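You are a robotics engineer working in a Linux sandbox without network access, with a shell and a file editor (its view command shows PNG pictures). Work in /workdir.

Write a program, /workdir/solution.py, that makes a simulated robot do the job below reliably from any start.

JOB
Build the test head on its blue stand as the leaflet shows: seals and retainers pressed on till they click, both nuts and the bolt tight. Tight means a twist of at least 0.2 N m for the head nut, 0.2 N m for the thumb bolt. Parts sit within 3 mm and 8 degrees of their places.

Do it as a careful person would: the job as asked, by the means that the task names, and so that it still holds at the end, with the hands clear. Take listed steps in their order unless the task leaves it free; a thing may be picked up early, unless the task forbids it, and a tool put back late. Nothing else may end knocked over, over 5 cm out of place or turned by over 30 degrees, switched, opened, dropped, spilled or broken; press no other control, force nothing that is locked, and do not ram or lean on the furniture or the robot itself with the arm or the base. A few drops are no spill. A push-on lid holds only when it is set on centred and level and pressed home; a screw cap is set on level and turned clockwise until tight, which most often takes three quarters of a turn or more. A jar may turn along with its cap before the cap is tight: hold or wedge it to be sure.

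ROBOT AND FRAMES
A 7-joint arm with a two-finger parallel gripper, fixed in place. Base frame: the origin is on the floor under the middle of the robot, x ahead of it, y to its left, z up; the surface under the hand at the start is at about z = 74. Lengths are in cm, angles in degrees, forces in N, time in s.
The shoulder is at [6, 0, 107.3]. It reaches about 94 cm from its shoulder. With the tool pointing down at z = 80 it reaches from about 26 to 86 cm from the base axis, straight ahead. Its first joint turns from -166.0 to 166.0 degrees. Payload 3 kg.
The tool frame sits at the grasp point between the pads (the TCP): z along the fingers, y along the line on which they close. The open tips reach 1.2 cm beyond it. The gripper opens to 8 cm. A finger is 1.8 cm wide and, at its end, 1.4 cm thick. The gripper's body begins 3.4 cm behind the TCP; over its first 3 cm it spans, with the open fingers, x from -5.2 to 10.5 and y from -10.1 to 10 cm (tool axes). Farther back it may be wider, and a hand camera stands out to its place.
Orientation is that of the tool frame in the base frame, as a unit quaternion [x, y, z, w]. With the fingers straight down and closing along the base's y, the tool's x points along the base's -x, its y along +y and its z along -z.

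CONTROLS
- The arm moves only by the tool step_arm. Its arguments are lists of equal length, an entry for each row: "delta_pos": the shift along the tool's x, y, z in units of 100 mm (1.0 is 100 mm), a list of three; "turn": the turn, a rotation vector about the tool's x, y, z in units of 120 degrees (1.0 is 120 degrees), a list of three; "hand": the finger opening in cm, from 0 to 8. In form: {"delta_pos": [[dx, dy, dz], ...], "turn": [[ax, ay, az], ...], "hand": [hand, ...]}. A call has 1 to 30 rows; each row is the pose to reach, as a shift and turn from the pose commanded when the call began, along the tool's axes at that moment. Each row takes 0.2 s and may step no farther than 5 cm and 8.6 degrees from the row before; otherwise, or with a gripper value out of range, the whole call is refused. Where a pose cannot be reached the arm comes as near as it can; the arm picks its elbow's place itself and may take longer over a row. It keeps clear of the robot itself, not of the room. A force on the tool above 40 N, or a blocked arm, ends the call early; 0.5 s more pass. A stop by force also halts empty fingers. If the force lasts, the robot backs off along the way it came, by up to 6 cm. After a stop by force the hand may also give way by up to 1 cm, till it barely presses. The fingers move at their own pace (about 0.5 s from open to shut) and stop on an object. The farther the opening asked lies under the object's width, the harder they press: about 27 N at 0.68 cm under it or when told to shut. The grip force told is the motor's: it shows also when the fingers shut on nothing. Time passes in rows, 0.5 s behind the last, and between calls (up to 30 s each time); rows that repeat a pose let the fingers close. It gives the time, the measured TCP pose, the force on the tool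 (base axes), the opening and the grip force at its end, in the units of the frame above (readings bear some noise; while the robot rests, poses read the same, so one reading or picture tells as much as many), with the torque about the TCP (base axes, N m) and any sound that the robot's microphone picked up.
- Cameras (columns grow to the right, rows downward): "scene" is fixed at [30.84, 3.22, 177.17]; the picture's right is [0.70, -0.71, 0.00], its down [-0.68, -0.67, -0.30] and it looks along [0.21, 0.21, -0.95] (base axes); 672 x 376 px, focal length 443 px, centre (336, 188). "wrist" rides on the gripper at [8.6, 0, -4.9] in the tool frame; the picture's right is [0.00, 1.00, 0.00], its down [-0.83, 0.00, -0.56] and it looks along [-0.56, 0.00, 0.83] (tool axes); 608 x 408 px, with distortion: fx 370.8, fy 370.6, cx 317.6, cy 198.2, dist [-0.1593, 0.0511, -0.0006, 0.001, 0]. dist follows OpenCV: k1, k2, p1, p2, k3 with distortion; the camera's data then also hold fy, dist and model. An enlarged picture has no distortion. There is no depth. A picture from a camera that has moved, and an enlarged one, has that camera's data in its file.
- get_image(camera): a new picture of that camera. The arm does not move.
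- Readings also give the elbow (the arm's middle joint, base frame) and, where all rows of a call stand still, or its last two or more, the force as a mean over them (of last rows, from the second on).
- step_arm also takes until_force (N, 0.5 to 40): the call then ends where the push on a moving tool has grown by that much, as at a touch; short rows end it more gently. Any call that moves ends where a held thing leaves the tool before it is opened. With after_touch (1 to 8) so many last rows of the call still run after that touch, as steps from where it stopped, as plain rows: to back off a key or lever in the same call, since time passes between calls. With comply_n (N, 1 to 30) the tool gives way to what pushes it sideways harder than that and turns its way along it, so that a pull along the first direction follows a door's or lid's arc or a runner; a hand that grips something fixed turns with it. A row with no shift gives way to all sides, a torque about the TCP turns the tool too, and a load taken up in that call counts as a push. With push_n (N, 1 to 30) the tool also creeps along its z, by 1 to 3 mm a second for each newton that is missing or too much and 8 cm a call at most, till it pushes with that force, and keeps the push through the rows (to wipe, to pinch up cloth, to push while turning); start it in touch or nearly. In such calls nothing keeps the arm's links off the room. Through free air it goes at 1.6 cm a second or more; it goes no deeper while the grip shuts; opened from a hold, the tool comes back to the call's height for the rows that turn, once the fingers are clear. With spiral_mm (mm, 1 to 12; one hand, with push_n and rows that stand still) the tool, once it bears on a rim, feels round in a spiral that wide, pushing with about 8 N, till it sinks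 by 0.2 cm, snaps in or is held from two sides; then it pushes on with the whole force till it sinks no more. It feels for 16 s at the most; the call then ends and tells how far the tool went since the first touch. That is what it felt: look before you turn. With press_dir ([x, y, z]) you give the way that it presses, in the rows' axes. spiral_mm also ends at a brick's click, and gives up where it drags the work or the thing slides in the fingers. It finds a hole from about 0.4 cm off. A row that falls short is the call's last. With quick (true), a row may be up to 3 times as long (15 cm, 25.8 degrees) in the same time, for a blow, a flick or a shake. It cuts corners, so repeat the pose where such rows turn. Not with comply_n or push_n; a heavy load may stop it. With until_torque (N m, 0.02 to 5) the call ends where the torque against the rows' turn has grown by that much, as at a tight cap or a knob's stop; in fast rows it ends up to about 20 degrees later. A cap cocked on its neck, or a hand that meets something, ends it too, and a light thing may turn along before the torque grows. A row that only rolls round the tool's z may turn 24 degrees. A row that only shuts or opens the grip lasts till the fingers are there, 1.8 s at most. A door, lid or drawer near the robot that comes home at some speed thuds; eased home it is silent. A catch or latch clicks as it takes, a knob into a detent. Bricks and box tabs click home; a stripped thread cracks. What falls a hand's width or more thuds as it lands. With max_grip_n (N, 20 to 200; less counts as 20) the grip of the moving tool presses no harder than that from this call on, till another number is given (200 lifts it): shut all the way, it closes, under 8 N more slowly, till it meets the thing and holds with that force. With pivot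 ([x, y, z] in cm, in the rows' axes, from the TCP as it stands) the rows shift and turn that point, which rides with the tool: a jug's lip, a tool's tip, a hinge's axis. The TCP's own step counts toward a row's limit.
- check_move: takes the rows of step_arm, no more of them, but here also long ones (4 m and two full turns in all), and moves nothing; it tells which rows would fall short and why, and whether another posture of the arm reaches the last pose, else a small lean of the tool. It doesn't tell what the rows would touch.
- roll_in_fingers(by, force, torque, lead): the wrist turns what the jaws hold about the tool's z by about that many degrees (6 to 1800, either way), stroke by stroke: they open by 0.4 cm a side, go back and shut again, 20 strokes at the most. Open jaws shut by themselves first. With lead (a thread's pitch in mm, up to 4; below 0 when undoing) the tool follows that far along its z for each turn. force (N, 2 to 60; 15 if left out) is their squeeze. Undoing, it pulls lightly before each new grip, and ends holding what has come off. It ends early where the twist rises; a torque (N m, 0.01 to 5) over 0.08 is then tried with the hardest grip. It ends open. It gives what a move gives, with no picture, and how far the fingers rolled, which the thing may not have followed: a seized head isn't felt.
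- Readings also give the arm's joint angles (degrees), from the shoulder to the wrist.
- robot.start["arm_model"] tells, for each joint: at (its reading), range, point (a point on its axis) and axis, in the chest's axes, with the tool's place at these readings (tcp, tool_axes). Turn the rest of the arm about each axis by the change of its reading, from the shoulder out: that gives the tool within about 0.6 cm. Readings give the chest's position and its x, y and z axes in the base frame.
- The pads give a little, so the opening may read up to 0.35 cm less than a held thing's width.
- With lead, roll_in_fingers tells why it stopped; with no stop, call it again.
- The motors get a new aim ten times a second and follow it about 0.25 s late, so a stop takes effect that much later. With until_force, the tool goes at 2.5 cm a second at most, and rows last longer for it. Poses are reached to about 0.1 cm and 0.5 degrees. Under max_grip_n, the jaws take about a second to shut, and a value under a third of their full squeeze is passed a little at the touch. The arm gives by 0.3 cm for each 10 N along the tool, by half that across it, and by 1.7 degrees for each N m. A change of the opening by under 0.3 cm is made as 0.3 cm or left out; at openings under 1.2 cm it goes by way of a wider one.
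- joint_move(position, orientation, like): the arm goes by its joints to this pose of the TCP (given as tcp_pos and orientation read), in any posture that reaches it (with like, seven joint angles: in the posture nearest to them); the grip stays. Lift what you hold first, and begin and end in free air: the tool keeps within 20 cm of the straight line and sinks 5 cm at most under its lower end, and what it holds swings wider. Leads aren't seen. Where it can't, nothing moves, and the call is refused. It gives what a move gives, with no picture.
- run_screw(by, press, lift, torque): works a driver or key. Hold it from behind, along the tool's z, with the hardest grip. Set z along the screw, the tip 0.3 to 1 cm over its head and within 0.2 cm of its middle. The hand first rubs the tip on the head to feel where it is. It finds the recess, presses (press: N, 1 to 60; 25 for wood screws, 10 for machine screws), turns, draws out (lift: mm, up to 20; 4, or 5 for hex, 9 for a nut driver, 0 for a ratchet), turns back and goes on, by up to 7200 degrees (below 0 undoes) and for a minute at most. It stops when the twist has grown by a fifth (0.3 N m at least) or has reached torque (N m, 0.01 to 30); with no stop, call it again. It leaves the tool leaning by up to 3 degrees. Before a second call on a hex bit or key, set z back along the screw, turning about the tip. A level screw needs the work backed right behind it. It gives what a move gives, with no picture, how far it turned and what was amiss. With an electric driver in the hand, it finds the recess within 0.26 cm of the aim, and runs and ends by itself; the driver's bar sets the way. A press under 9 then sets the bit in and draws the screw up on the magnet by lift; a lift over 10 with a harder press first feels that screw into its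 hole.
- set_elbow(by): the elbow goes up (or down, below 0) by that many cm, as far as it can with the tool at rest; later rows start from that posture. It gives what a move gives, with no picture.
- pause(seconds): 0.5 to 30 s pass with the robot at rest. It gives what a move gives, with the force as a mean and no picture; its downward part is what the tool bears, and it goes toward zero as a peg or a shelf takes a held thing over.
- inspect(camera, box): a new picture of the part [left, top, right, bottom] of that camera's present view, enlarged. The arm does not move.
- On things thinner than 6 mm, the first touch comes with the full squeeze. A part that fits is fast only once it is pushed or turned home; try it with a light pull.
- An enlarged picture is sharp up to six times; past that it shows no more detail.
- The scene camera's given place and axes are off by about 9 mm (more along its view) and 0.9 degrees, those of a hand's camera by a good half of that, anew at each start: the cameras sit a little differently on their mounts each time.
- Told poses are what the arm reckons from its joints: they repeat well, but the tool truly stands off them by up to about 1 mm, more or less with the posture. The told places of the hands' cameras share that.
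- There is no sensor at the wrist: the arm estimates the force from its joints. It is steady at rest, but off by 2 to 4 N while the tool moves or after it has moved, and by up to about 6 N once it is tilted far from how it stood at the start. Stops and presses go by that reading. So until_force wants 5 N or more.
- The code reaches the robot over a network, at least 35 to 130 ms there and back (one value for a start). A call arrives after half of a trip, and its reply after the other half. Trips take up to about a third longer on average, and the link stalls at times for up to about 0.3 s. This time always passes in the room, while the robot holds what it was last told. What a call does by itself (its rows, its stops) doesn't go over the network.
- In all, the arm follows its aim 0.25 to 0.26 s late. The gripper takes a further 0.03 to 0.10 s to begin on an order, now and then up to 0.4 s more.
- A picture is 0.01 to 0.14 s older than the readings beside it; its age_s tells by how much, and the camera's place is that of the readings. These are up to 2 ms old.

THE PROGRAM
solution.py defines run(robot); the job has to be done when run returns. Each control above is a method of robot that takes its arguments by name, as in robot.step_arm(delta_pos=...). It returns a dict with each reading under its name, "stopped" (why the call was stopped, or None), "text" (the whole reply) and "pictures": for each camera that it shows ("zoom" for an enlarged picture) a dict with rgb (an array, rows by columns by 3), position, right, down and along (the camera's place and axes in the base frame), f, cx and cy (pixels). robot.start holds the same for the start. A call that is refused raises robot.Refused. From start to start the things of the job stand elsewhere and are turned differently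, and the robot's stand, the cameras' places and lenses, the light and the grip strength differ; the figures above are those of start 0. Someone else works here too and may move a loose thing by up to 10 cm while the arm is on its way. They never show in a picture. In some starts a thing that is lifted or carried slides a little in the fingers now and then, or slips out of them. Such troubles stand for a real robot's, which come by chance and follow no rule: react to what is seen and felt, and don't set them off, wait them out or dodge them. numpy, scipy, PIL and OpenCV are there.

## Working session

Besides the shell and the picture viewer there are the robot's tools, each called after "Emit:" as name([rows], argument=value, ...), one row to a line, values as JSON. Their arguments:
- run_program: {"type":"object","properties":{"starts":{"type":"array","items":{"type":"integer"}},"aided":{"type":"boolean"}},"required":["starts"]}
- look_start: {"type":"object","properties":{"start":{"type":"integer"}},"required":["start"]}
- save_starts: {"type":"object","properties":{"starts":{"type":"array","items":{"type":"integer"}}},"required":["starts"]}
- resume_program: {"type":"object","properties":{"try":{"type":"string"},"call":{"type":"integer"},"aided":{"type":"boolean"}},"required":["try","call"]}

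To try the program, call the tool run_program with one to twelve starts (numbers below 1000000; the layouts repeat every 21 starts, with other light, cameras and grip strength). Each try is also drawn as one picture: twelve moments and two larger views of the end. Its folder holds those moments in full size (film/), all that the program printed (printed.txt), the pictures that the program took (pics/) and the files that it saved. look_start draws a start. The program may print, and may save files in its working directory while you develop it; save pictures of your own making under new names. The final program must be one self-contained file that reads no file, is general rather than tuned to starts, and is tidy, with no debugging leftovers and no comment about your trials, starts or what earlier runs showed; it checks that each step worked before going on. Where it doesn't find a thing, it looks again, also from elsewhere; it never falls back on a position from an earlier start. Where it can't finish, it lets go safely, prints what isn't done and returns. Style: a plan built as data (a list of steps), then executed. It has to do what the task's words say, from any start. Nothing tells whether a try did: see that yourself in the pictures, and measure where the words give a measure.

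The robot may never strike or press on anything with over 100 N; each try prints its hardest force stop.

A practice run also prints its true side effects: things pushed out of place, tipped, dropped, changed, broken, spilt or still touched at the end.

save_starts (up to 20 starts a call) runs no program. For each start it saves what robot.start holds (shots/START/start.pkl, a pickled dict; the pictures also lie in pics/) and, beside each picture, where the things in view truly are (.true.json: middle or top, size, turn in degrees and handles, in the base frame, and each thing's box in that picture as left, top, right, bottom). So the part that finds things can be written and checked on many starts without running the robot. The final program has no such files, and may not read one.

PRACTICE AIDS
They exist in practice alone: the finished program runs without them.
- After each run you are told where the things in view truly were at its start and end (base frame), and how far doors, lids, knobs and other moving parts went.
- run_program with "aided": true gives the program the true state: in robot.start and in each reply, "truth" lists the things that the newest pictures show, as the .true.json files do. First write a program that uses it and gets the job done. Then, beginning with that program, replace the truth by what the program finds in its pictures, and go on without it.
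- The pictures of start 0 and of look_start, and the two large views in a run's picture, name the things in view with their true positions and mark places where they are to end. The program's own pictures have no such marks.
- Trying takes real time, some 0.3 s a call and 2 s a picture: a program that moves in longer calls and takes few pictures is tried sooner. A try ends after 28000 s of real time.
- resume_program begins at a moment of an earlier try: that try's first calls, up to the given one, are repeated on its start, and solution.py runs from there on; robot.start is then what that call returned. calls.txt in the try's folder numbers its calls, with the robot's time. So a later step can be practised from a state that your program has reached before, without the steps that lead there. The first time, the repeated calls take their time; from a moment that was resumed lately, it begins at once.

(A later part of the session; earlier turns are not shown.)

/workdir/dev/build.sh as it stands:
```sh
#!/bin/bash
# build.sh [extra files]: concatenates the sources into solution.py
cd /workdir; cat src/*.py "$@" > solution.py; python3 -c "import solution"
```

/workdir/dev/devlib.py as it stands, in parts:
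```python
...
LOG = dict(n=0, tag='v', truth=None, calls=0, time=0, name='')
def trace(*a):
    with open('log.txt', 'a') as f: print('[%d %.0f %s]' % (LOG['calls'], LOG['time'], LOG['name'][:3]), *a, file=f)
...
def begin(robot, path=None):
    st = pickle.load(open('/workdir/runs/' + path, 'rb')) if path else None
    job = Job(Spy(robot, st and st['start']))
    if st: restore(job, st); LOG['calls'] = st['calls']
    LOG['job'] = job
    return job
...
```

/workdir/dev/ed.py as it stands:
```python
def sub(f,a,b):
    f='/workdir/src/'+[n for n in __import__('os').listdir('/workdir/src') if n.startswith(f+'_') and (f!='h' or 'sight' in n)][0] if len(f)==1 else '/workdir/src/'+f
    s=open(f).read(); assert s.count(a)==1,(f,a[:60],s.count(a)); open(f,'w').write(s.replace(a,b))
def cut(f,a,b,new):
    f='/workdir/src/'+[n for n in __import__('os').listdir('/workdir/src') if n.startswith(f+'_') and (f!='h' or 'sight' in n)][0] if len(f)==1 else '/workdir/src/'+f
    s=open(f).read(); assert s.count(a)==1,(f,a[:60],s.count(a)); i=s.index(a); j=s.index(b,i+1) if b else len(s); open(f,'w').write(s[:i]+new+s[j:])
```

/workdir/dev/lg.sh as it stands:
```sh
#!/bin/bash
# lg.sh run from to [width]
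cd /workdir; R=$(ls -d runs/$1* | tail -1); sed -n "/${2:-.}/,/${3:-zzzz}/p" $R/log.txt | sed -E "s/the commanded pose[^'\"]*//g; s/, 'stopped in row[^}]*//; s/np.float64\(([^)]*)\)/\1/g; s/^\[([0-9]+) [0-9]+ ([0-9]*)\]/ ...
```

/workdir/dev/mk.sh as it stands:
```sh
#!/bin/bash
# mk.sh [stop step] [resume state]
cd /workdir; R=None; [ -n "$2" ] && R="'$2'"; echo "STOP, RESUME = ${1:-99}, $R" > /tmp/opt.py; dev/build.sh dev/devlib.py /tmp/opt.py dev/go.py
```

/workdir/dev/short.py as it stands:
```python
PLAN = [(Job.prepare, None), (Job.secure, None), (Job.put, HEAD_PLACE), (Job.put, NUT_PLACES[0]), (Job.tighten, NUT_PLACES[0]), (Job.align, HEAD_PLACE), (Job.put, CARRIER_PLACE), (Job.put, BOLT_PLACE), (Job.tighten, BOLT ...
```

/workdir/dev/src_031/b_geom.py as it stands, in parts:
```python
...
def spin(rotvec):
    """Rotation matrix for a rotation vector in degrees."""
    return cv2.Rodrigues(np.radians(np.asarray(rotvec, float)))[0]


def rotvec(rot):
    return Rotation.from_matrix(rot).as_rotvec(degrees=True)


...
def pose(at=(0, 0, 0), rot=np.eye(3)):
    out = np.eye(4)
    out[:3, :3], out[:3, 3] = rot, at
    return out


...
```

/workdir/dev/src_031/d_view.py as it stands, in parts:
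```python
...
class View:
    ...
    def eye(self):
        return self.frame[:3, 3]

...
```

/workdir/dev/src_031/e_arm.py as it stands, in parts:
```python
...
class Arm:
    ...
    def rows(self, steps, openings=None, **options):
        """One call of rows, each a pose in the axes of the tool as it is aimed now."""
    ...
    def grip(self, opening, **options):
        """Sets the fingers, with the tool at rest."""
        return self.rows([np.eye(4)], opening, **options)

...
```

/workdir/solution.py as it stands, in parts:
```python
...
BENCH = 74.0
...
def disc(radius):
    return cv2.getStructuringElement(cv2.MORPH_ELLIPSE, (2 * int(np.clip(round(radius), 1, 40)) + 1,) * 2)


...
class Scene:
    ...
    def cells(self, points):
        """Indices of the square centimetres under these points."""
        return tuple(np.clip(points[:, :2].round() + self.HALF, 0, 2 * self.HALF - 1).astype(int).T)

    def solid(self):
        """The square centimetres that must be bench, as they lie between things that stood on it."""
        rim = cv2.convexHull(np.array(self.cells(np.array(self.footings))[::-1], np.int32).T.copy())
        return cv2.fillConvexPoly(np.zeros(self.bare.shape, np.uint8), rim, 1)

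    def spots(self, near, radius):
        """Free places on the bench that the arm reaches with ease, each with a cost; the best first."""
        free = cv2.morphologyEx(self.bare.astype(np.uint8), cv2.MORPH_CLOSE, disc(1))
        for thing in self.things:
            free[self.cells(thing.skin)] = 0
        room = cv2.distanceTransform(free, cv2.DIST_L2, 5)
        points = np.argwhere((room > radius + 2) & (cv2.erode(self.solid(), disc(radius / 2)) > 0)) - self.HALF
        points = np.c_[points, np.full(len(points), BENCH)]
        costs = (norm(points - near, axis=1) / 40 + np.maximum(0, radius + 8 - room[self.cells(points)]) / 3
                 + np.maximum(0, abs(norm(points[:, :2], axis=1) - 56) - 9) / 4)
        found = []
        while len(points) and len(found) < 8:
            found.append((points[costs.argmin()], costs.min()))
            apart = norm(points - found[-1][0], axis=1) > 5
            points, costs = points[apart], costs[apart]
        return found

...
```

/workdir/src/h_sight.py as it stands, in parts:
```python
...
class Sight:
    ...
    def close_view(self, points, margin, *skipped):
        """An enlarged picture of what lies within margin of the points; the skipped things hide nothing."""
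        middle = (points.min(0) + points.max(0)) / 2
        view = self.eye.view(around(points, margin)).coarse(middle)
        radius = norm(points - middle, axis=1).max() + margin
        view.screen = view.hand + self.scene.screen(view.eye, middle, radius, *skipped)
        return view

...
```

View /tmp/a.png

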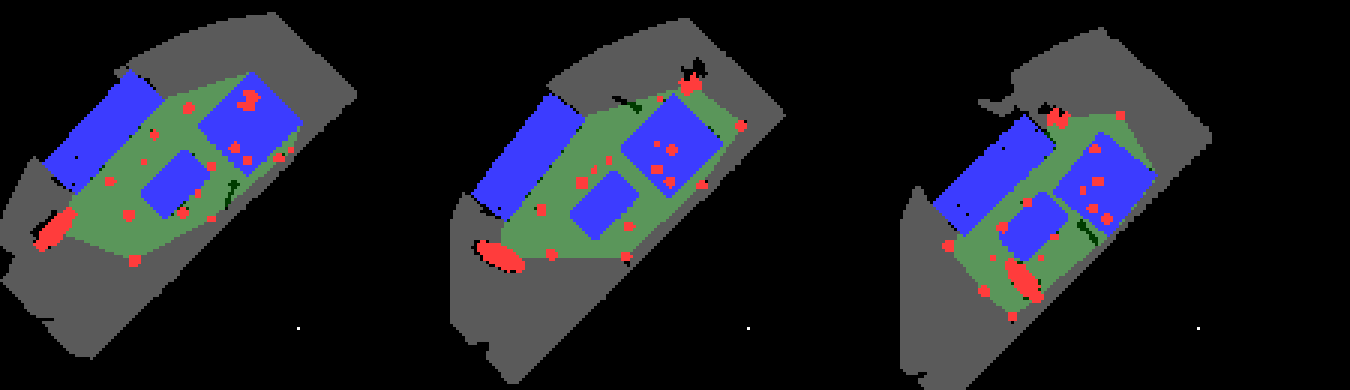

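```bash
cd /workdir; cat > /tmp/p.py <<'E'
exec(open('/workdir/dev/ed.py').read())
sub('f','''        points = np.argwhere((room > radius + 2) & (cv2.erode(self.solid(), disc(radius / 2)) > 0)) - self.HALF
        points = np.c_[points, np.full(len(points), BENCH)]
        costs = (norm(points - near, axis=1) / 40 + np.maximum(0, radius + 8 - room[self.cells(points)]) / 3
                 + np.maximum(0, abs(norm(points[:, :2], axis=1) - 56) - 9) / 4)
''','''        doubt = cv2.distanceTransform(1 - cv2.erode(self.solid(), disc(radius / 2)), cv2.DIST_L2, 5)
        points = np.argwhere((room > radius + 2) & (doubt < 20)) - self.HALF
        points = np.c_[points, np.full(len(points), BENCH)]
        costs = (norm(points - near, axis=1) / 40 + np.maximum(0, radius + 8 - room[self.cells(points)]) / 3
                 + np.maximum(0, abs(norm(points[:, :2], axis=1) - 56) - 9) / 4 + doubt[self.cells(points)] / 5)
''')
E
python3 /tmp/p.py; OMP_NUM_THREADS=1 python3 dev/t4.py 28 33 2>&1 | cut -c1-130; dev/mk.sh; cat dev/short.py >> solution.py
```

```text
28 (16) head r87 lean0 sc0.52: tilt 23>24 w5.6 lean>14 drop 0.00 r72 1.1s
33 (16) seal r82 lean180 sc0.75: tilt 48>-30 w1.6 lean>102 drop 0.00 r62 5.4s
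   head r86 lean0 sc0.68: tilt -18>-18 w5.6 lean>0 drop 0.00 r58 0.3s
```

Emit:
run_program(starts=[9,11,26,28], aided=true)

```text
start 9: the program ran to its end; ended at 2403 s after 1274 calls; force stops 1, the hardest at 40 N; side effects: none; picture: runs/035_start9/film.png
truly, at the start (base frame, cm): bright intake valve middle [17.5, 41.1, 78.5], turned 57.0 degrees; black exhaust valve middle [12.7, 58.9, 78.5], turned -165.0 degrees; cylinder head middle [31.6, 58.0, 76.4], turned -53.0 degrees; spring seat middle [35.0, 26.9, 75.8], turned -45.0 degrees; valve spring middle [43.0, 9.3, 75.6], turned -149.0 degrees; lash cap middle [43.2, 54.2, 74.5], turned 164.0 degrees; spring seat middle [39.2, 31.1, 75.8], turned -45.0 degrees; valve spring middle [54.8, 1.4, 75.6], turned -2.0 degrees; lash cap middle [59.6, 11.5, 74.5], turned 98.0 degrees; rocker carrier middle [67.9, 18.1, 77.7], turned -139.0 degrees; stem seal middle [57.1, 23.8, 75.3], turned -57.0 degrees; spring retainer middle [15.5, 34.7, 74.5], turned 94.0 degrees; head nut middle [22.8, 74.4, 74.7], turned -160.0 degrees; stem seal middle [23.0, 29.1, 74.5], turned -139.0 degrees; spring retainer middle [67.1, 30.8, 74.5], turned -4.0 degrees; head nut middle [6.8, 60.6, 74.7], turned -34.0 degrees
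truly, at the end (base frame, cm): bright intake valve middle [17.5, 41.1, 78.5], turned 57.0 degrees; black exhaust valve middle [12.7, 58.9, 78.5], turned -165.0 degrees; cylinder head middle [26.9, 48.1, 80.0], turned -45.0 degrees; spring seat middle [35.0, 26.9, 75.8], turned -45.0 degrees; valve spring middle [43.0, 9.3, 75.6], turned -149.0 degrees; lash cap middle [43.9, 49.0, 74.5], turned 164.0 degrees; spring seat middle [39.2, 31.1, 75.8], turned -45.0 degrees; valve spring middle [54.8, 1.4, 75.6], turned -2.0 degrees; lash cap middle [59.6, 11.5, 74.5], turned 98.0 degrees; rocker carrier middle [65.5, 17.2, 76.7], turned -166.0 degrees; stem seal middle [57.1, 23.8, 75.3], turned -57.0 degrees; spring retainer middle [15.5, 34.7, 74.5], turned 94.0 degrees; head nut middle [22.2, 52.8, 80.3], turned -131.0 degrees; stem seal middle [23.0, 29.1, 74.5], turned -139.0 degrees; spring retainer middle [67.1, 30.8, 74.5], turned -4.0 degrees; head nut middle [6.8, 60.6, 74.7], turned -34.0 degrees
put rocker carrier: it slipped in the fingers
put rocker carrier: no rocker carrier could be taken
put rocker carrier: it slipped in the fingers
put rocker carrier: no rocker carrier could be taken
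put rocker carrier: no rocker carrier could be taken
put rocker carrier: no rocker carrier could be taken
put rocker carrier: no rocker carrier could be taken
not done: put rocker carrier, put thumb bolt, tighten thumb bolt, withdraw

start 11: the program ran to its end; ended at 1440 s after 478 calls; force stops 1, the hardest at 40 N; side effects: none; picture: runs/035_start11/film.png
truly, at the start (base frame, cm): bright intake valve middle [36.9, 34.2, 78.5], turned -131.0 degrees; black exhaust valve middle [41.4, 51.8, 78.5], turned -157.0 degrees; cylinder head middle [27.2, 44.5, 76.4], turned 162.0 degrees; spring seat middle [55.6, 18.8, 75.8], turned -45.0 degrees; valve spring middle [74.1, 34.6, 75.6], turned 177.0 degrees; lash cap middle [52.7, 25.5, 74.5], turned -101.0 degrees; spring seat middle [59.9, 23.0, 75.8], turned -45.0 degrees; valve spring middle [68.2, 8.1, 76.4], turned -62.0 degrees; lash cap middle [46.3, 23.1, 74.5], turned -103.0 degrees; rocker carrier middle [64.6, 40.2, 77.7], turned -160.0 degrees; stem seal middle [63.6, 16.7, 75.3], turned 64.0 degrees; spring retainer middle [47.9, 30.1, 74.5], turned 97.0 degrees; head nut middle [44.2, 64.0, 74.7], turned 151.0 degrees; stem seal middle [42.4, 23.9, 74.5], turned 141.0 degrees; spring retainer middle [69.1, -5.8, 74.5], turned -47.0 degrees; head nut middle [21.4, 68.6, 74.7], turned 99.0 degrees
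truly, at the end (base frame, cm): bright intake valve middle [35.1, 36.2, 78.5], turned -129.0 degrees; black exhaust valve middle [41.4, 51.8, 78.5], turned -157.0 degrees; cylinder head middle [48.1, 41.0, 80.0], turned -45.0 degrees; spring seat middle [55.6, 18.8, 75.8], turned -45.0 degrees; valve spring middle [74.1, 34.6, 75.6], turned 177.0 degrees; lash cap middle [52.7, 25.5, 74.5], turned -101.0 degrees; spring seat middle [59.9, 23.0, 75.8], turned -45.0 degrees; valve spring middle [68.2, 8.1, 76.4], turned -62.0 degrees; lash cap middle [46.3, 23.1, 74.5], turned -103.0 degrees; rocker carrier middle [49.0, 41.9, 84.9], turned -47.0 degrees; stem seal middle [63.6, 16.7, 75.3], turned 64.0 degrees; spring retainer middle [47.9, 30.1, 74.5], turned 97.0 degrees; head nut middle [43.4, 45.7, 80.3], turned -161.0 degrees; stem seal middle [42.4, 23.9, 74.5], turned 141.0 degrees; spring retainer middle [69.1, -5.8, 74.5], turned -47.0 degrees; head nut middle [21.4, 68.6, 74.7], turned 99.0 degrees
put thumb bolt: it slipped in the fingers
put thumb bolt: the thumb bolt does not go down
tighten thumb bolt: the thumb bolt does not get tight
tighten thumb bolt: the turning was stopped (stopped in row 13: the force on the tool passed its limit at 40 N (the readings are from after the stop); the commanded pose is now the measured one)
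done

start 26: the program ran to its end; ended at 1340 s after 585 calls; force stops 1, the hardest at 53 N; side effects: none; picture: runs/035_start26/film.png
truly, at the start (base frame, cm): bright intake valve middle [45.6, 75.3, 78.5], turned -23.0 degrees; black exhaust valve middle [36.2, 33.5, 78.5], turned -125.0 degrees; cylinder head middle [28.0, 56.0, 76.4], turned 100.0 degrees; spring seat middle [59.4, 8.5, 75.8], turned -45.0 degrees; valve spring middle [82.1, 19.1, 75.6], turned 99.0 degrees; spring seat middle [63.6, 12.7, 75.8], turned -45.0 degrees; valve spring middle [74.8, 26.3, 75.6], turned -29.0 degrees; rocker carrier middle [83.2, -10.1, 77.7], turned 163.0 degrees; stem seal middle [53.4, 3.6, 74.5], turned -58.0 degrees; spring retainer middle [48.1, 11.7, 74.5], turned -155.0 degrees; head nut middle [48.0, 43.2, 74.7], turned -81.0 degrees; stem seal middle [71.9, 6.2, 75.3], turned 74.0 degrees; spring retainer middle [46.4, 20.4, 74.5], turned -2.0 degrees; head nut middle [42.5, 46.1, 74.7], turned 158.0 degrees; thumb bolt middle [58.6, -4.0, 74.8], turned -41.0 degrees
truly, at the end (base frame, cm): bright intake valve middle [45.6, 75.3, 78.5], turned -23.0 degrees; black exhaust valve middle [36.2, 33.5, 78.5], turned -125.0 degrees; cylinder head middle [51.6, 30.4, 80.0], turned -45.0 degrees; spring seat middle [59.4, 8.5, 75.8], turned -45.0 degrees; valve spring middle [82.1, 19.1, 75.6], turned 99.0 degrees; lash cap middle [94.2, 2.7, 74.5], turned 156.0 degrees; spring seat middle [63.6, 12.7, 75.8], turned -45.0 degrees; valve spring middle [74.8, 26.3, 75.6], turned -29.0 degrees; lash cap middle [77.9, 7.4, 75.3], turned 19.0 degrees; rocker carrier middle [52.4, 31.2, 84.9], turned -45.0 degrees; stem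 seal middle [53.4, 3.6, 74.5], turned -58.0 degrees; spring retainer middle [48.1, 11.7, 74.5], turned -155.0 degrees; head nut middle [46.9, 35.1, 80.3], turned -41.0 degrees; stem seal middle [71.9, 6.2, 75.3], turned 74.0 degrees; spring retainer middle [46.4, 20.4, 74.5], turned -2.0 degrees; head nut middle [42.5, 46.1, 74.7], turned 158.0 degrees
tighten intake nut: the head nut does not get tight
tighten intake nut: the head nut does not get tight
tighten intake nut: the turning was stopped (stopped in row 14: the force on the tool passed its limit at 53 N (the readings are from after the stop); the commanded pose is now the measured one)
put thumb bolt: the thumb bolt is not seen as it should sit in the fingers
done

start 28: the program ran to its end; ended at 1985 s after 889 calls; force stops 0; side effects: none; picture: runs/035_start28/film.png
truly, at the start (base frame, cm): bright intake valve middle [22.8, 54.7, 78.5], turned -129.0 degrees; black exhaust valve middle [37.8, 56.4, 78.5], turned 154.0 degrees; cylinder head middle [33.0, 81.0, 76.4], turned 137.0 degrees; spring seat middle [56.0, 16.9, 75.8], turned -45.0 degrees; valve spring middle [64.5, 48.0, 75.6], turned -59.0 degrees; lash cap middle [45.0, 33.4, 74.5], turned 133.0 degrees; spring seat middle [60.2, 21.2, 75.8], turned -45.0 degrees; valve spring middle [56.9, 6.5, 75.6], turned -36.0 degrees; lash cap middle [55.4, 51.8, 74.5], turned 147.0 degrees; rocker carrier middle [76.0, 16.7, 78.5], turned 157.0 degrees; stem seal middle [36.6, 28.8, 74.5], turned -32.0 degrees; spring retainer middle [54.2, 28.8, 74.5], turned -105.0 degrees; head nut middle [38.5, 38.7, 74.7], turned -143.0 degrees; stem seal middle [59.3, 2.7, 74.5], turned -87.0 degrees; spring retainer middle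 [73.3, 36.6, 74.5], turned -178.0 degrees; head nut middle [48.9, 62.7, 74.7], turned -27.0 degrees
truly, at the end (base frame, cm): bright intake valve middle [22.8, 54.7, 78.5], turned -129.0 degrees; black exhaust valve middle [37.8, 56.4, 78.5], turned 154.0 degrees; cylinder head middle [48.2, 41.0, 80.0], turned -45.0 degrees; spring seat middle [56.0, 16.9, 75.8], turned -45.0 degrees; valve spring middle [64.5, 48.0, 75.6], turned -59.0 degrees; lash cap middle [45.0, 33.4, 74.5], turned 133.0 degrees; spring seat middle [60.2, 21.2, 75.8], turned -45.0 degrees; valve spring middle [56.9, 6.5, 75.6], turned -36.0 degrees; lash cap middle [55.4, 51.8, 74.5], turned 147.0 degrees; rocker carrier middle [76.0, 16.7, 78.5], turned 157.0 degrees; stem seal middle [36.6, 28.8, 74.5], turned -32.0 degrees; spring retainer middle [54.2, 28.8, 74.5], turned -105.0 degrees; head nut middle [43.4, 45.7, 80.3], turned -76.0 degrees; stem seal middle [59.3, 2.7, 74.5], turned -87.0 degrees; spring retainer middle [73.3, 36.6, 74.5], turned -178.0 degrees; head nut middle [48.9, 62.7, 74.7], turned -27.0 degrees
tighten intake nut: the head nut does not get tight
tighten intake nut: the head nut does not get tight
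tighten intake nut: the head nut does not get tight
tighten intake nut: the head nut does not get tight
tighten intake nut: the head nut does not get tight
tighten intake nut: the head nut does not get tight
tighten intake nut: the head nut does not get tight
not done: tighten intake nut, align cylinder head, put rocker carrier, put thumb bolt, tighten thumb bolt, withdraw
```

```bash
cd /workdir; dev/lg.sh 035_start28 'tighten intake nut 0' 'tighten intake nut 2' 130 | head -70; echo; dev/lg.sh 035_start11 'tighten intake nut 0' 'SAVED' 130;  dev/lg.sh 035_start26 'tighten thumb bolt 0' 'SAVED' 130
```

```text
118 059 ===== tighten intake nut 0
120 060 drift .63 [-.04 -.03 .01]
123 061 height .78
123 061 screw .778 [-.5 .2 -1.4] | err [.07 .04 .] t0
130 062 height .76
130 062 screw .569 [.5 .1 -2.4] | err [.07 .04 -.01] t0
137 063 height .73
137 063 screw .379 [1.1 .8 -2.1] | err [.07 .04 .] t0
144 064 height .72
144 064 screw .188 [.7 -.7 -1.6] | err [.07 .04 .01] t0
149 065 height .75
149 065 screw .081 [-.6 -.9 -2.5] | err [.07 .04 .01] t0
152 066 height .76
152 066 screw .041 [-.6 .8 .3] | err [.07 .04 -.03] t0
156 066 twist -.02 -.06 2.41 [-.4 -4.2 -1.3]
160 067 height .76
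160 067 screw -.010 [1.6 1.3 -2.] | err [.07 .04 .01] t0
164 067 twist -.05 -.07 2.41 [-.8 1.4 .7]
168 068 height .73
168 068 screw .005 [.9 .5 -.6] | err [.07 .04 .03] t0
172 068 twist -.16 .1 2.41 [-1.3 2.2 -2.]
176 069 height .77
176 069 screw .009 [.4 .4 -2.5] | err [.07 .04 .03] t0
180 069 twist -.08 -.02 2.43 [-.1 1.6 -1.3]
184 070 height .76
184 070 screw .001 [.2 1.1 -1.] | err [.07 .04 .03] t0
188 070 twist -.24 .13 2.43 [-3.1 -2.6 -.5]
192 071 height .74
192 071 screw .027 [-.1 -.2 -1.9] | err [.07 .04 .05] t0
196 071 twist -.16 .08 2.43 [-1.1 .4 -.5]
200 072 height .75
200 072 screw .029 [-.8 -1.1 -2.1] | err [.07 .04 .05] t0
204 072 twist -.16 .11 2.43 [. 1.2 -.4]
208 073 height .75
208 073 screw .014 [-.1 1.3 -2.9] | err [.07 .04 .04] t0
212 073 twist -.23 .06 2.43 [-1. -1.2 -2.3]
216 074 height .74
216 074 screw .011 [.9 -.8 -1.7] | err [.07 .04 .04] t0
220 074 twist -.26 .1 2.43 [-2.6 -1.7 1.3]
221 074 TROUBLE the head nut does not get tight
223 074 ===== tighten intake nut 1
225 075 drift .63 [-.03 -.04 .01]
228 076 height .76
228 076 screw .025 [-.7 -.4 -.2] | err [.07 .04 .05] t0
231 077 height .74
231 077 screw .012 [-.7 1.1 -.7] | err [.07 .04 .04] t0
235 077 twist -.11 .03 2.43 [-.7 2.3 -1.9]
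239 078 height .71
239 078 screw -.015 [-.2 -.3 -3.2] | err [.07 .04 .01] t0
243 078 twist .00 -.01 2.45 [.8 1.5 -1.3]
247 079 height .73
247 079 screw .028 [-1.8 -1. -.7] | err [.07 .04 .05] t0
251 079 twist -.07 -.05 2.45 [-.3 .2 -2.8]
255 080 height .70
255 080 screw .021 [-.5 .1 -.4] | err [.07 .04 .05] t0
259 080 twist -.28 .08 2.45 [-1.7 -2.9 .7]
263 081 height .74
263 081 screw .019 [-.7 -1.2 -2.4] | err [.07 .04 .04] t0
267 081 twist -.15 .03 2.45 [-2.2 -2.6 -1.2]
271 082 height .74
271 082 screw .015 [-.6 -.1 -.8] | err [.07 .04 .04] t0
275 082 twist -.12 .03 2.45 [-1.1 -2. -1.6]
279 083 height .74
279 083 screw .003 [-.5 -.9 -2.1] | err [.07 .04 .03] t0
283 083 twist -.19 .05 2.45 [-1.1 -.3 -2.2]
287 084 height .75
287 084 screw .018 [-1.2 -1.6 -.7] | err [.07 .04 .04] t0
291 084 twist -.25 .09 2.45 [-.2 -.6 -1.1]
295 085 height .74
295 085 screw .019 [-1.7 .5 -1.4] | err [.07 .04 .04] t0

116 058 ===== tighten intake nut 0
118 059 drift .61 [-.03 .02 -.03]
121 060 height .75
121 060 screw .743 [.5 -.5 .2] | err [-. .01 -.03] t0
128 061 height .76
128 061 screw .553 [.1 -.1 .2] | err [-. .01 -.02] t0
135 062 height .69
135 062 screw .331 [-.4 .3 -.8] | err [-. .01 -.04] t0
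142 063 height .67
142 063 screw .155 [.9 .6 -.5] | err [-. .01 -.02] t0
147 064 height .73
147 064 screw .020 [1. .5 -.1] | err [-. .01 -.05] t0
150 065 height .73
150 065 screw -.034 [.6 .6 .2] | err [-. .01 -.01] t0
154 065 twist .22 -.09 2.49 [4.2 .6 -.1]
158 066 height .73
158 066 screw -.027 [.3 .6 .5] | err [-. .01 -.] t0
162 066 twist .23 -.08 2.49 [.5 1.1 .]
166 067 height .71
166 067 screw -.008 [.9 -.3 .1] | err [-. .01 .02] t0
170 067 twist -.03 .09 2.49 [1.5 -1.2 .1]
174 068 height .72
174 068 screw .014 [.2 .6 -.3] | err [-. .01 .04] t0
178 068 twist .41 -.04 2.49 [3.9 1.1 -.1]
182 068 SAVED s05 call 182
529 136 ===== tighten thumb bolt 0
531 137 drift .67 [-.04 -.04 -.01]
534 138 height .56
534 138 screw .669 [1.5 -.2 -.7] | err [.1 -.11 -.05] t0
541 139 height .53
541 139 screw .498 [1.8 1. -.4] | err [.1 -.11 -.02] t0
548 140 height .57
548 140 screw .253 [1.1 1.9 -.4] | err [.1 -.11 -.07] t0
555 141 height .55
555 141 screw .088 [1.3 .8 -.2] | err [.1 -.11 -.03] t0
558 142 height .58
558 142 screw .043 [1.6 1. -1.] | err [.1 -.11 -.08] t0
562 142 twist -.09 .19 2.44 [-1.3 2. .3]
566 143 height .57
566 143 screw .023 [1.2 .1 .1] | err [.1 -.11 .] t0
570 143 twist .26 .14 2.45 [-.8 4.9 .1]
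574 144 height .57
574 144 screw .034 [.7 .8 -.5] | err [.1 -.11 .02] t0
578 144 twist .58 .11 2.45 [-1.6 3.1 .7]
582 144 SAVED s09 call 582
```

```bash
cd /workdir; grep -n "def tighten" -A32 dev/src_031/j_job.py; grep -l "torque" dev/*.py; grep -l -i "twist\|torque" runs/0[0-2]*/printed.txt runs/0[0-2]*/log.txt 2>/dev/null | head -20
```

```text
273:    def tighten(self, place):
274-        """Screws a part down till it is at its place and hard strokes take it no farther."""
275-        arm, part, kind, target = self.arm, self.built[place.name], place.kind, self.target(place)
276-        opening, tips = kind.grips[0].width + 0.45, kind.grips[0].a[2] + (0.3 if kind is NUTS else 0)
277-        tool = self.above(part, tips, opening, (-STROKE, STROKE))
278-        arm.grip(opening)
279-        axis, heights = tool[:3, 3] - Z * (tips + TIP), []
280-
281-        def measure():
282-            top = apply(part.pose, kind.shape.skin()[kind.shape.skin()[:, 2] > tips - 1.5])
283-            view = self.sight.close_view(top, 0.6, part)
284-            guess = pose((*axis[:2], part.pose[2, 3]), part.pose[:3, :3])
285-            found = view.seek(kind.shape, [guess], 0.35, 0.03)[0].pose
286-            fit = view.fit(kind.shape, found, stiffness((0.005, 0.005, 0.3), 0.1), guess, reach=0.08)
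287-            part.pose[2, 3] = fit.pose[2, 3]
288-            heights.append(fit.pose[2, 3] - target[2, 3])
289-            trace('screw', '%.2f' % fit.score, '%.3f' % heights[-1], arm.force, check(kind, fit.pose))
290-
291-        for _ in range(14):
292-            home = pose((*axis[:2], part.pose[2, 3] + tips + TIP), tool[:3, :3])
293-            if heights:
294-                for _ in range(int(np.clip(heights[-1] / 0.05, 2, 5))):
295-                    self.strokes(home, opening)
296-            else:
297-                arm.follow([home, home @ pose(rot=spin(Z * STROKE))], 1)
298-            measure()
299-            if len(heights) > 1 and heights[-2] - heights[-1] < 0.03 and heights[-1] < 0.22:
300-                break
301-        else:
302-            raise Trouble(f'the {place.kind.name} does not screw down')
303-        arm.follow([home, shifted(home, Z * 4)], 1.5)
304-        part.pose = target
305-
dev/x6.py
dev/x9.py
runs/017_start9/log.txt
runs/020_start9/log.txt
runs/028_start9/log.txt
```

```bash
cd /workdir; cat dev/x6.py | cut -c1-220; cat runs/017_start9/log.txt | cut -c1-260 | tail -40; echo; cat dev/x9.py | cut -c1-220;  grep -i -B2 -A2 "twist\|torque" runs/020_start9/log.txt runs/028_start9/log.txt | cut -c1-300 | tail -50
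```

```text
def rolled(a, z=0): return pose(Z * z, spin(Z * a))
def run(robot):
    job = begin(robot, '019_start9/nutturned.pk'); arm, scene, sight = job.arm, job.scene, job.sight
    LOG['tag'] = 'nut'; nut = [n for n in scene.of(NUTS) if n.pose[2, 3] > 77][0]
    home = arm.tool @ rolled(-19)
    def yaw(): return rotvec((inv(home) @ arm.tool)[:3, :3])[2]
    def look():
        sight.close_view(nut.skin, .4, nut); trace([(t['foot_top_z'], t['yaw']) for t in LOG['truth'] if 'nut' in t['name']])
    def moments(n=4):
        ms = []
        for k in range(n): r = arm.note(arm.robot.pause(seconds=.5)); ms.append(arm.moment[2])
        return np.array(ms)
    for dz in (0, .3):
        arm.follow([home @ rolled(-19, dz)]); trace('open', moments())
        r = arm.grip(0); trace('shut', r['grasp_force'], arm.gap, moments())
        for k in range(6):
            r = arm.rows([rolled(1.5), rolled(3)]); trace('yaw %.1f' % yaw(), arm.moment[2], moments(3), arm.force, arm.gap, r['grasp_force'])
        arm.grip(3.05); look()
        for tq in (.15, .25, .35):
            arm.follow([home @ rolled(-19, dz)]); arm.grip(0); m = moments(2)
            r = arm.rows([rolled(2 * k + 2) for k in range(18)], until_torque=tq); trace('until', tq, 'yaw %.1f' % yaw(), m, moments(2)); arm.grip(3.05)
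        look()
    arm.follow([home @ rolled(0, .3)])
    r = arm.note(arm.robot.roll_in_fingers(by=15, force=30, torque=.3, lead=1.25)); trace(r['text'], yaw()); look()
[138 172 000] 0.5 [(-60, np.float64(-0.84)), (-45, np.float64(-0.21)), (-30, np.float64(-0.14)), (-20, np.float64(0.21)), (-10, np.float64(0.41)), (0, np.float64(0.32)), (10, np.float64(0.32)), (20, np.float64(0.16)), (30, np.float64(-0.14)), (45, np.float64(-
[138 172 000] 1.5 [(-60, np.float64(0.16)), (-45, np.float64(0.43)), (-30, np.float64(0.66)), (-20, np.float64(0.66)), (-10, np.float64(0.66)), (0, np.float64(1.12)), (10, np.float64(0.66)), (20, np.float64(0.66)), (30, np.float64(0.66)), (45, np.float64(0.66)
[140 177 001] base 0.64 [-0.03 -0.01 -0.  ] [ 0.07  0.04 -0.03]
[141 177 002] held head nut 0.78 [-0.09 -0.03 -0.02] [ 0.68  0.09 -0.01]
[143 180 002]    >> step_arm {'mean force': [-0.22, 0.22, -0.69]} []
[143 180 002] SAVED nutover call 143
[144 183 002]    >> step_arm {'stopped': "stopped in row 15: the force on the tool changed by as much as was asked; the commanded pose now lies on the row's line, as far along as the tool got", 'stopped in row 15': "the force on the tool changed by as much as 
[144 183 002] down [-0.07 -0.04  0.78] [0.2 0.  0.8] [0.1  0.19 0.12]
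[146 184 003] turn [-0.07 -0.05  0.76] [ 0.4 -0.5  4.7] [-0.1   0.21  0.09] 2.51 None
[148 187 003]    >> step_arm {'mean force': [-0.89, -1.91, 0.53]} []
[149 188 003] turn [-0.11 -0.04  0.49] [-2.7 -1.7  5.4] [-0.01  0.22  0.  ] 2.51 None
[150 190 003] turn [-0.12 -0.04  0.48] [-0.5 -1.   4.4] [-0.18  0.04  0.05] 2.51 None
[152 193 003]    >> step_arm {'mean force': [0.48, 0.16, -0.12]} []
[153 194 003] turn [-0.08 -0.02  0.34] [-0.8 -0.5  4.1] [ 0.01 -0.07  0.12] 2.51 None
[154 195 003] turn [-0.09 -0.04  0.33] [-0.4 -2.   5.1] [-0.05  0.14  0.15] 2.51 None
[156 198 003]    >> step_arm {'mean force': [-0.32, -0.86, 1.03]} []
[157 199 003] turn [-0.06 -0.03  0.15] [-0.1 -0.8  3.3] [0.06 0.13 0.05] 2.51 None
[158 199 004] [[74.0, 75.5], [80.3, 81.8]] [{'name': 'cylinder head', 'centre': [26.9, 48.1, 80.0], 'size': [16.2, 5.6, 4.8], 'yaw': -45.0, 'tilt': 0, 'foot_top_z': [77.6, 82.3]}]
[159 200 004] turn [-0.07 -0.05  0.13] [-1.1 -1.   3.8] [0.05 0.05 0.17] 2.51 None
[161 203 004]    >> step_arm {'mean force': [0.51, 0.33, 0.44]} []
[162 204 004] turn [-0.04 -0.04 -0.02] [-0.4 -2.   5. ] [0.13 0.1  0.08] 2.51 None
[163 205 004] turn [-0.05 -0.05 -0.03] [-0.6 -1.6  5.9] [-0.03  0.26  0.14] 2.51 None
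[165 208 004]    >> step_arm {'mean force': [-0.57, -1.31, 0.45]} []
[166 209 004] turn [-0.06 -0.06 -0.19] [-0.1 -2.1  4.2] [0.13 0.26 0.14] 2.51 None
[167 210 004] turn [-0.07 -0.06 -0.19] [ 1.2 -2.1  4.4] [ 0.06  0.23 -0.02] 2.51 None
[169 213 004]    >> step_arm {'mean force': [0.14, -1.1, 0.67]} []
[170 214 004] turn [-0.09 -0.05 -0.45] [ 0.5 -2.1  4.1] [-0.07  0.13  0.21] 2.6 None
[171 214 005] [[74.0, 75.5], [80.3, 81.8]] [{'name': 'cylinder head', 'centre': [26.9, 48.1, 80.0], 'size': [16.2, 5.6, 4.8], 'yaw': -45.0, 'tilt': 0, 'foot_top_z': [77.6, 82.3]}]
[172 215 005] turn [-0.12 -0.03 -0.48] [-0.3 -2.8  4.7] [0.08 0.16 0.07] 2.6 None
[174 218 005]    >> step_arm {'stopped': 'stopped in row 1: the force on the tool passed its limit at 44 N (the readings are from after the stop); the commanded pose is now the measured one', 'mean force': [0.17, 1.9, -2.23], 'stops so far': '1, the hardest at
[175 219 005]    >> step_arm {'stops so far': '1, the hardest at 44 N'} []
[175 219 005] turn [-0.04 -0.04 -0.61] [ 3.9 -4.2  5. ] [0.16 0.32 0.19] 2.6 None
[176 220 005]    >> step_arm {'stops so far': '1, the hardest at 44 N'} []
[176 220 005] turn [-0.05 -0.06 -0.62] [ 1.1 -2.4  2.5] [0.28 0.27 0.11] 2.6 None
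[177 222 005]    >> step_arm {'stops so far': '1, the hardest at 44 N'} []
[178 223 005]    >> step_arm {'mean force': [0.37, -0.25, 3.3], 'stops so far': '1, the hardest at 44 N'} []
[179 224 005]    >> step_arm {'stopped': 'stopped in row 2: the torque grew by the amount asked; the commanded pose is now the measured one', 'stops so far': '1, the hardest at 44 N', 'stopped in row 2': 'the torque grew by the amount asked; the commanded pose
[179 224 005] turn [-0.04 -0.03 -0.6 ] [0.6 1.3 1.9] [0.   0.15 0.12] 2.6 stopped in row 2: the torque grew by the amount asked; the commanded pose is now the measured one
[180 225 005]    >> step_arm {'mean force': [0.38, 1.01, 1.46], 'stops so far': '1, the hardest at 44 N'} []
[180 225 005] SAVED nutturned call 180

def rolled(a, z=0): return pose(Z * z, spin(Z * a))
def run(robot):
    job = begin(robot, '027_start9/boltin.pk'); arm, scene, sight = job.arm, job.scene, job.sight
    car = scene.of(CARRIERS)[0]; p = scene.of(BOLTS)[0]; LOG['tag'] = 'bolt'; target = car.pose
    home = pose((*p.pose[:2, 3], p.pose[2, 3] + 8.75 + TIP), upright(heading(target[:3, 3]) + 45))
    job.mover.go(shifted(home, Z * 4), opening=3.6); 
    def look():
        v = sight.close_view(apply(p.pose, Z * np.c_[[8, 10]]), 1.5, p); f = v.fit(BOLT, v.seek(BOLT, [p.pose], .3, .03)[0].pose, stiffness((.03, .03, .3), .1), p.pose, reach=.08); p.pose = f.pose
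        trace('bolt', apply(inv(target), p.pose[:3, 3]), '%.2f' % f.score, arm.force, arm.moment, arm.gap, [(t['foot_top_z'], t['yaw']) for t in LOG['truth'] if 'bolt' in t['name']])
    look(); home[:2, 3] = p.pose[:2, 3]; arm.follow([home], 1)
    for k in range(22):
        home[2, 3] = p.pose[2, 3] + 8.85 + TIP
        a0 = rotvec((inv(home) @ arm.tool)[:3, :3])[2]
        arm.rows([inv(arm.tool) @ home @ rolled(a) for a in np.linspace(a0, -80, 9)], 3.3); arm.grip(0)
        r = arm.rows([rolled(20 * j + 20, .007 * j) for j in range(8)], until_torque=.35); trace(arm.moment, arm.force, arm.gap); arm.grip(3.3); look()
        if r['stopped']: break
    save(job, 'bolt')
    for k in range(3):
        arm.rows([rolled(-15), rolled(-30)], 3.3); arm.grip(0); ms = [arm.moment[2]]
        for j in range(8): arm.rows([rolled(1.5), rolled(3)]); ms.append(arm.moment[2])
        trace(np.array(ms)); arm.grip(3.3); look()
runs/020_start9/log.txt-[237 469 000]    >> pause {'mean force': [-0.65, -1.48, 0.85]} []
runs/020_start9/log.txt-[238 470 000]    >> pause {'mean force': [-0.73, -1.72, 0.84]} []
runs/020_start9/log.txt:[239 471 000]    >> step_arm {'stopped': 'stopped in row 3: the torque grew by the amount asked; the commanded pose is now the measured one', 'stopped in row 3': 'the torque grew by the amount asked; the commanded pose is now the measured one'} []
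runs/020_start9/log.txt-[240 472 000]    >> pause {'mean force': [-0.86, 0.58, 0.12]} []
runs/020_start9/log.txt-[241 474 000]    >> pause {'mean force': [-0.73, 0.79, 0.18]} []
--
runs/020_start9/log.txt-[245 478 000]    >> pause {'mean force': [-1.61, -2.33, 0.01]} []
runs/020_start9/log.txt-[246 479 000]    >> pause {'mean force': [-1.67, -2.35, 0.07]} []
runs/020_start9/log.txt:[247 482 000]    >> step_arm {'stopped': 'stopped in row 9: the torque grew by the amount asked; the commanded pose is now the measured one', 'stopped in row 9': 'the torque grew by the amount asked; the commanded pose is now the measured one'} []
runs/020_start9/log.txt-[248 483 000]    >> pause {'mean force': [0.25, 0.39, 0.14]} []
runs/020_start9/log.txt-[249 484 000]    >> pause {'mean force': [0.49, 0.36, 0.31]} []
--
runs/020_start9/log.txt-[253 488 000]    >> pause {'mean force': [-1.43, -3.1, 0.7]} []
runs/020_start9/log.txt-[254 490 000]    >> pause {'mean force': [-1.47, -3.1, 0.82]} []
runs/020_start9/log.txt:[255 492 000]    >> step_arm {'stopped': 'stopped in row 7: the torque grew by the amount asked; the commanded pose is now the measured one', 'stopped in row 7': 'the torque grew by the amount asked; the commanded pose is now the measured one'} []
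runs/020_start9/log.txt-[256 493 000]    >> pause {'mean force': [0.05, 1.06, 0.84]} []
runs/020_start9/log.txt-[257 495 000]    >> pause {'mean force': [0.06, 1.1, 0.93]} []
--
runs/020_start9/log.txt-[298 538 002]    >> pause {'mean force': [-1.45, -1.83, -0.22]} []
runs/020_start9/log.txt-[299 540 002]    >> pause {'mean force': [-1.49, -1.93, -0.26]} []
runs/020_start9/log.txt:[300 542 002]    >> step_arm {'stopped': 'stopped in row 8: the torque grew by the amount asked; the commanded pose is now the measured one', 'stopped in row 8': 'the torque grew by the amount asked; the commanded pose is now the measured one'} []
runs/020_start9/log.txt-[301 543 002]    >> pause {'mean force': [0.89, -0.43, 0.44]} []
runs/020_start9/log.txt-[302 544 002]    >> pause {'mean force': [0.82, -0.08, 0.5]} []
--
runs/020_start9/log.txt-[306 549 002]    >> pause {'mean force': [-1.4, -2.1, 1.37]} []
runs/020_start9/log.txt-[307 550 002]    >> pause {'mean force': [-1.49, -2.29, 1.38]} []
runs/020_start9/log.txt:[308 553 002]    >> step_arm {'stopped': 'stopped in row 7: the torque grew by the amount asked; the commanded pose is now the measured one', 'stopped in row 7': 'the torque grew by the amount asked; the commanded pose is now the measured one'} []
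runs/020_start9/log.txt-[309 554 002]    >> pause {'mean force': [-0.25, 0.75, 0.48]} []
runs/020_start9/log.txt-[310 555 002]    >> pause {'mean force': [-0.16, 0.88, 0.59]} []
--
runs/020_start9/log.txt-[314 559 002]    >> pause {'mean force': [-0.16, -1.46, 1.58]} []
runs/020_start9/log.txt-[315 561 002]    >> pause {'mean force': [-0.25, -1.66, 1.55]} []
runs/020_start9/log.txt:[316 563 002]    >> step_arm {'stopped': 'stopped in row 8: the torque grew by the amount asked; the commanded pose is now the measured one', 'stopped in row 8': 'the torque grew by the amount asked; the commanded pose is now the measured one'} []
runs/020_start9/log.txt-[317 564 002]    >> pause {'mean force': [-1.27, 0.49, 1.05]} []
runs/020_start9/log.txt-[318 565 002]    >> pause {'mean force': [-0.99, 0.7, 1.17]} []
--
runs/028_start9/log.txt-[409 728 002] [0.04 0.34 0.19] [-21.  -15.1   6.8] 2.45
runs/028_start9/log.txt-[411 730 003] bolt [-0.16  0.01 -0.21] 0.54 [0.5 0.5 0.4] [0.2  0.14 0.23] 3.35 [([81.0, 90.9], -79.0)]
runs/028_start9/log.txt:[414 735 003]    >> step_arm {'stopped': 'row 3: the torque grew by the amount asked'} []
runs/028_start9/log.txt-[414 735 003] [0.   0.21 0.25] [-2.2 -3.   3.4] 2.45
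runs/028_start9/log.txt-[416 737 004] bolt [-0.17  0.04 -0.19] 0.47 [0.7 1.5 0.1] [-0.04  0.2   0.18] 3.25 [([81.1, 91.0], 10.0)]
```

```bash
cd /workdir; grep -v ">> pause" runs/020_start9/log.txt | sed -E "s/, 'stopped in row[^}]*//; s/np.float64\(([^)]*)\)/\1/g" | cut -c1-200 | tail -42; cut -c1-150 runs/028_start9/log.txt | tail -22; dev/lg.sh 035_start11 'tighten thumb bolt 0' 'SAVED' 130
```

```text
[258 496 000]    >> step_arm {'mean force': [0.25, 0.84, 0.57]} []
[259 496 001] [([74.0, 75.5], -160.0), ([79.6, 81.1], 179.0)]
[264 501 001] open [0.08 0.08 0.09 0.1 ]
[265 502 001]    >> step_arm {'mean force': [-0.54, -0.16, 0.88]} []
[269 507 001] shut 42.8 2.48 [-0.19 -0.21 -0.15 -0.12]
[273 511 001] yaw -16.1 0.25 [0.14 0.12 0.15] [ 0.1 -1.6  0.3] 2.45 43.0
[277 516 001] yaw -13.0 -0.02 [-0.18 -0.14 -0.28] [-1.  -2.5  1.1] 2.42 43.2
[281 520 001] yaw -10.2 0.17 [ 0.14 -0.02 -0.04] [-0.9 -3.   0.5] 2.42 42.8
[285 525 001] yaw -7.7 0.39 [0.32 0.23 0.21] [ 0.1 -2.8  0. ] 2.39 43.2
[289 529 001] yaw -5.0 0.5 [0.29 0.25 0.2 ] [-2.4  0.4  0.2] 2.42 42.9
[293 534 001] yaw -1.8 0.39 [0.26 0.07 0.28] [ 0.6 -0.4  1.5] 2.42 43.2
[294 535 001]    >> step_arm {'mean force': [0.7, 0.89, 0.1]} []
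[295 535 002] [([74.0, 75.5], -160.0), ([79.6, 81.1], 178.0)]
[297 537 002]    >> step_arm {'mean force': [-0.99, -1.1, -0.29]} []
[300 542 002]    >> step_arm {'stopped': 'stopped in row 8: the torque grew by the amount asked; the commanded pose is now the measured one'} []
[302 544 002] until 0.15 yaw -5.6 [0.24 0.21] [0.09 0.19]
[303 546 002]    >> step_arm {'mean force': [0.76, 0.1, 0.17]} []
[305 548 002]    >> step_arm {'mean force': [-0.91, -1.05, 1.42]} []
[308 553 002]    >> step_arm {'stopped': 'stopped in row 7: the torque grew by the amount asked; the commanded pose is now the measured one'} []
[310 555 002] until 0.25 yaw -7.9 [-0.03  0.02] [0.   0.14]
[311 556 002]    >> step_arm {'mean force': [0.28, 0.62, 0.23]} []
[313 558 002]    >> step_arm {'mean force': [0.21, -0.65, 1.54]} []
[316 563 002]    >> step_arm {'stopped': 'stopped in row 8: the torque grew by the amount asked; the commanded pose is now the measured one'} []
[318 565 002] until 0.35 yaw -6.8 [-0.05 -0.11] [0.1  0.11]
[319 566 002]    >> step_arm {'mean force': [-0.43, 0.69, 0.89]} []
[320 566 003] [([74.0, 75.5], -160.0), ([79.6, 81.1], 179.0)]
[322 573 003]    >> roll_in_fingers {'mean force': [0.46, 0.45, -0.06], 'fingers rolled': 15.0, 'strokes': 1} []
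[322 573 003] time: 573.1
tcp_pos: [31.53, 43.53, 81.46]
orientation: [0.495, 0.869, -0.006, 0.0]
wrist_force: [0.4, 0.3, -0.1]
mean force: [0.46, 0.45, -0.06]
moment: [0.04, 0.13, 0.2]
finger_gap: 3.91
grasp_force: 0.0
joint angles: [74.2, 21.1, -13.2, 135.3, 11.1, 25.2, 111.2]
elbow: [12.91, 17.6, 133.9]
chest position: [-0.0, -0.0, 107.31]
chest axes: [[1.0, 0.0, 0.0], [0.0, 1.0, 0.0], [0.0, 0.0, 1.0]]
fingers rolled: 15.0
strokes: 1 14.831676841757846
[323 573 004] [([74.0, 75.5], -160.0), ([79.6, 81.1], 179.0)]
[395 704 000] bolt [-0.17  0.06 -0.13] 0.47 [-1.1  0.5  0.1] [ 0.11 -0.03  0.09] 3.63 [([81.1, 91.0], -78.0)]
[399 712 000] [ 0.01  0.06 -0.02] [-4.9 -2.8  2.3] 2.48
[401 714 001] bolt [-0.17  0.03 -0.13] 0.50 [-0.3  1.2  1.1] [0.02 0.01 0.15] 3.25 [([81.1, 91.0], 122.0)]
[404 720 001] [0.25 0.22 0.02] [-12.8  -9.6   5.1] 2.48
[406 721 002] bolt [-0.17  0.01 -0.17] 0.54 [0.1 0.7 0.2] [0.07 0.01 0.04] 3.29 [([81.0, 90.9], -39.0)]
[409 728 002] [0.04 0.34 0.19] [-21.  -15.1   6.8] 2.45
[411 730 003] bolt [-0.16  0.01 -0.21] 0.54 [0.5 0.5 0.4] [0.2  0.14 0.23] 3.35 [([81.0, 90.9], -79.0)]
[414 735 003]    >> step_arm {'stopped': 'row 3: the torque grew by the amount asked'} []
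[414 735 003] [0.   0.21 0.25] [-2.2 -3.   3.4] 2.45
[416 737 004] bolt [-0.17  0.04 -0.19] 0.47 [0.7 1.5 0.1] [-0.04  0.2   0.18] 3.25 [([81.1, 91.0], 10.0)]
[417 738 004] SAVED bolt call 417
[427 748 004] [-0.12  0.    0.05  0.1   0.13  0.24  0.08  0.23  0.11]
[429 749 005] bolt [-0.17  0.04 -0.2 ] 0.51 [-0.4  0.7  1.7] [ 0.09 -0.13  0.3 ] 3.25 [([81.0, 90.9], -18.0)]
[439 760 005] [ 0.19  0.02  0.05 -0.01  0.05  0.04  0.14 -0.01  0.14]
[441 762 006] bolt [-0.14  0.04 -0.21] 0.55 [0.1 1.3 1.2] [-0.09  0.05  0.12] 3.35 [([81.0, 90.9], -42.0)]
[451 772 006] [-0.05  0.08 -0.06  0.09  0.01 -0.06  0.14  0.13 -0.01]
[453 774 007] bolt [-0.14  0.03 -0.18] 0.54 [-0.2  0.4  1.3] [ 0.09 -0.04  0.  ] 3.35 [([81.0, 90.9], -65.0)]
311 113 ===== tighten thumb bolt 0
313 114 drift .53 [.02 .02 .01]
316 115 height .27
316 115 screw .716 [1. .3 1.1] 
323 116 height .22
323 116 screw .799 [. -.6 -.7] 
330 117 height .20
330 117 screw .896 [.2 .2 -.6] 
337 118 height .20
337 118 screw .927 [.5 .2 .1] 
344 119 height .19
344 119 screw .893 [.3 .1 .2] 
351 120 height .19
351 120 screw .929 [-.1 .5 .4] 
358 121 height .19
358 121 screw .592 [-.4 .6 -.3] 
365 122 height .21
365 122 screw .528 [.9 .6 1.1] 
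372 123 height .26
372 123 screw .518 [1.1 .4 .2] 
379 124 height .24
379 124 screw .530 [.7 -.1 -.7] 
386 125 height .21
386 125 screw .474 [.8 -.7 .] 
393 126 height .26
393 126 screw .456 [-.3 .2 .3] 
400 127 height .22
400 127 screw .480 [1.1 -.2 1.3] 
407 128 height .24
407 128 screw .503 [-.4 .2 .5] 
407 128 TROUBLE the thumb bolt does not get tight
409 128 ===== tighten thumb bolt 1
411 129 drift .68 [.03 -.07 .01]
414 130 height .25
414 130 screw .513 [.4 .1 1.4] 
421 131 height .24
421 131 screw .170 [-.1 .6 .8] 
426 132 height .27
426 132 screw .018 [.3 -.4 -.3] 
429 133 height .30
429 133 screw -.415 [.2 -.1 .3] 
432 134 height .30
432 134 screw -.532 [-.9 . -.5] 
435 135 height .30
435 135 screw -.425 [-.5 -.1 -.1] 
439 135 twist .03 .06 .0 [.1 .7 -.1]
443 136 height .31
443 136 screw -.741 [-.3 .5 -.4] 
446 137 height .31
446 137 screw -1.172 [.9 1. -.3] 
448 137 >> step_arm {'stopped': 'row 13: the force on the tool passed its limit at 40 N (the readings are from after the stop)'}
448 137 TROUBLE the turning was stopped (stopped in row 13: the force on the tool passed its limit at 40 N (the readings are from 
450 137 ===== tighten thumb bolt 2
452 138 drift .62 [-.01 -.08 .01]
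455 139 height .28
455 139 screw -1.430 [-.9 -.1 .7] 
458 140 height .31
458 140 screw -1.770 [-.5 .2 .6] 
461 141 height .43
461 141 screw -2.202 [-.5 -.3 .5] 
464 142 height .49
464 142 screw -2.521 [-.1 -.9 -.3] 
467 143 height .35
467 143 screw -2.575 [-.1 -.4 .6] 
471 143 twist 1.37 -.01 2.38 [.6 6.5 -.1]
475 143 SAVED s09 call 475
```

```bash
cd /workdir; sed -n 218,223p runs/035_start28/calls.txt | cut -c1-150; cat > dev/x11.py <<'E'
def rolled(a): return pose(rot=spin(Z * a))
def run(robot):
    job = begin(robot, '035_start28/s04.pk'); arm = job.arm; arm.opening = 3.07; LOG['tag'] = 'tw'
    nut = job.built['intake nut']; arm.grip(3.07)
    def look():
        job.sight.close_view(nut.skin, .4, nut); trace([(t['foot_top_z'], t['yaw']) for t in LOG['truth'] if 'nut' in t['name'] and t['foot_top_z'][0] > 78])
    base = arm.tool.copy(); trace(arm.joints); look()
    def yaw(): return rotvec((inv(base) @ arm.tool)[:3, :3])[2]
    for shut in (0, 1, 0, 1, 1):
        arm.rows([rolled(-19), rolled(-38), rolled(-38)], 3.07); arm.rows([rolled(2), rolled(4), rolled(4)]); cmd = -34
        if shut: r = arm.grip(0); trace('grip', r['grasp_force'], arm.gap)
        lags, ms, js = [cmd - yaw()], [arm.moment[2]], [arm.joints[6] + cmd]
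        for k in range(8):
            s = 4.25; arm.rows([rolled(s / 2), rolled(s), rolled(s)]); cmd += s; lags.append(cmd - yaw()); ms.append(arm.moment[2]); js.append(arm.joints[6] + cmd)
        arm.rows([np.eye(4)] * 10); lags.append(cmd - yaw()); ms.append(arm.moment[2])
        arm.grip(3.07); arm.rows([np.eye(4)] * 2); lags.append(cmd - yaw()); ms.append(arm.moment[2])
        trace(shut, 'lag', np.array(lags)); trace(shut, 'mom', np.array(ms)); look()
E
dev/build.sh dev/devlib.py dev/x11.py
```

```text
218 520.7 s step_arm
219 521.8 s step_arm
220 524.6 s step_arm
221 525.7 s step_arm
222 527.0 s step_arm
223 529.4 s step_arm
```

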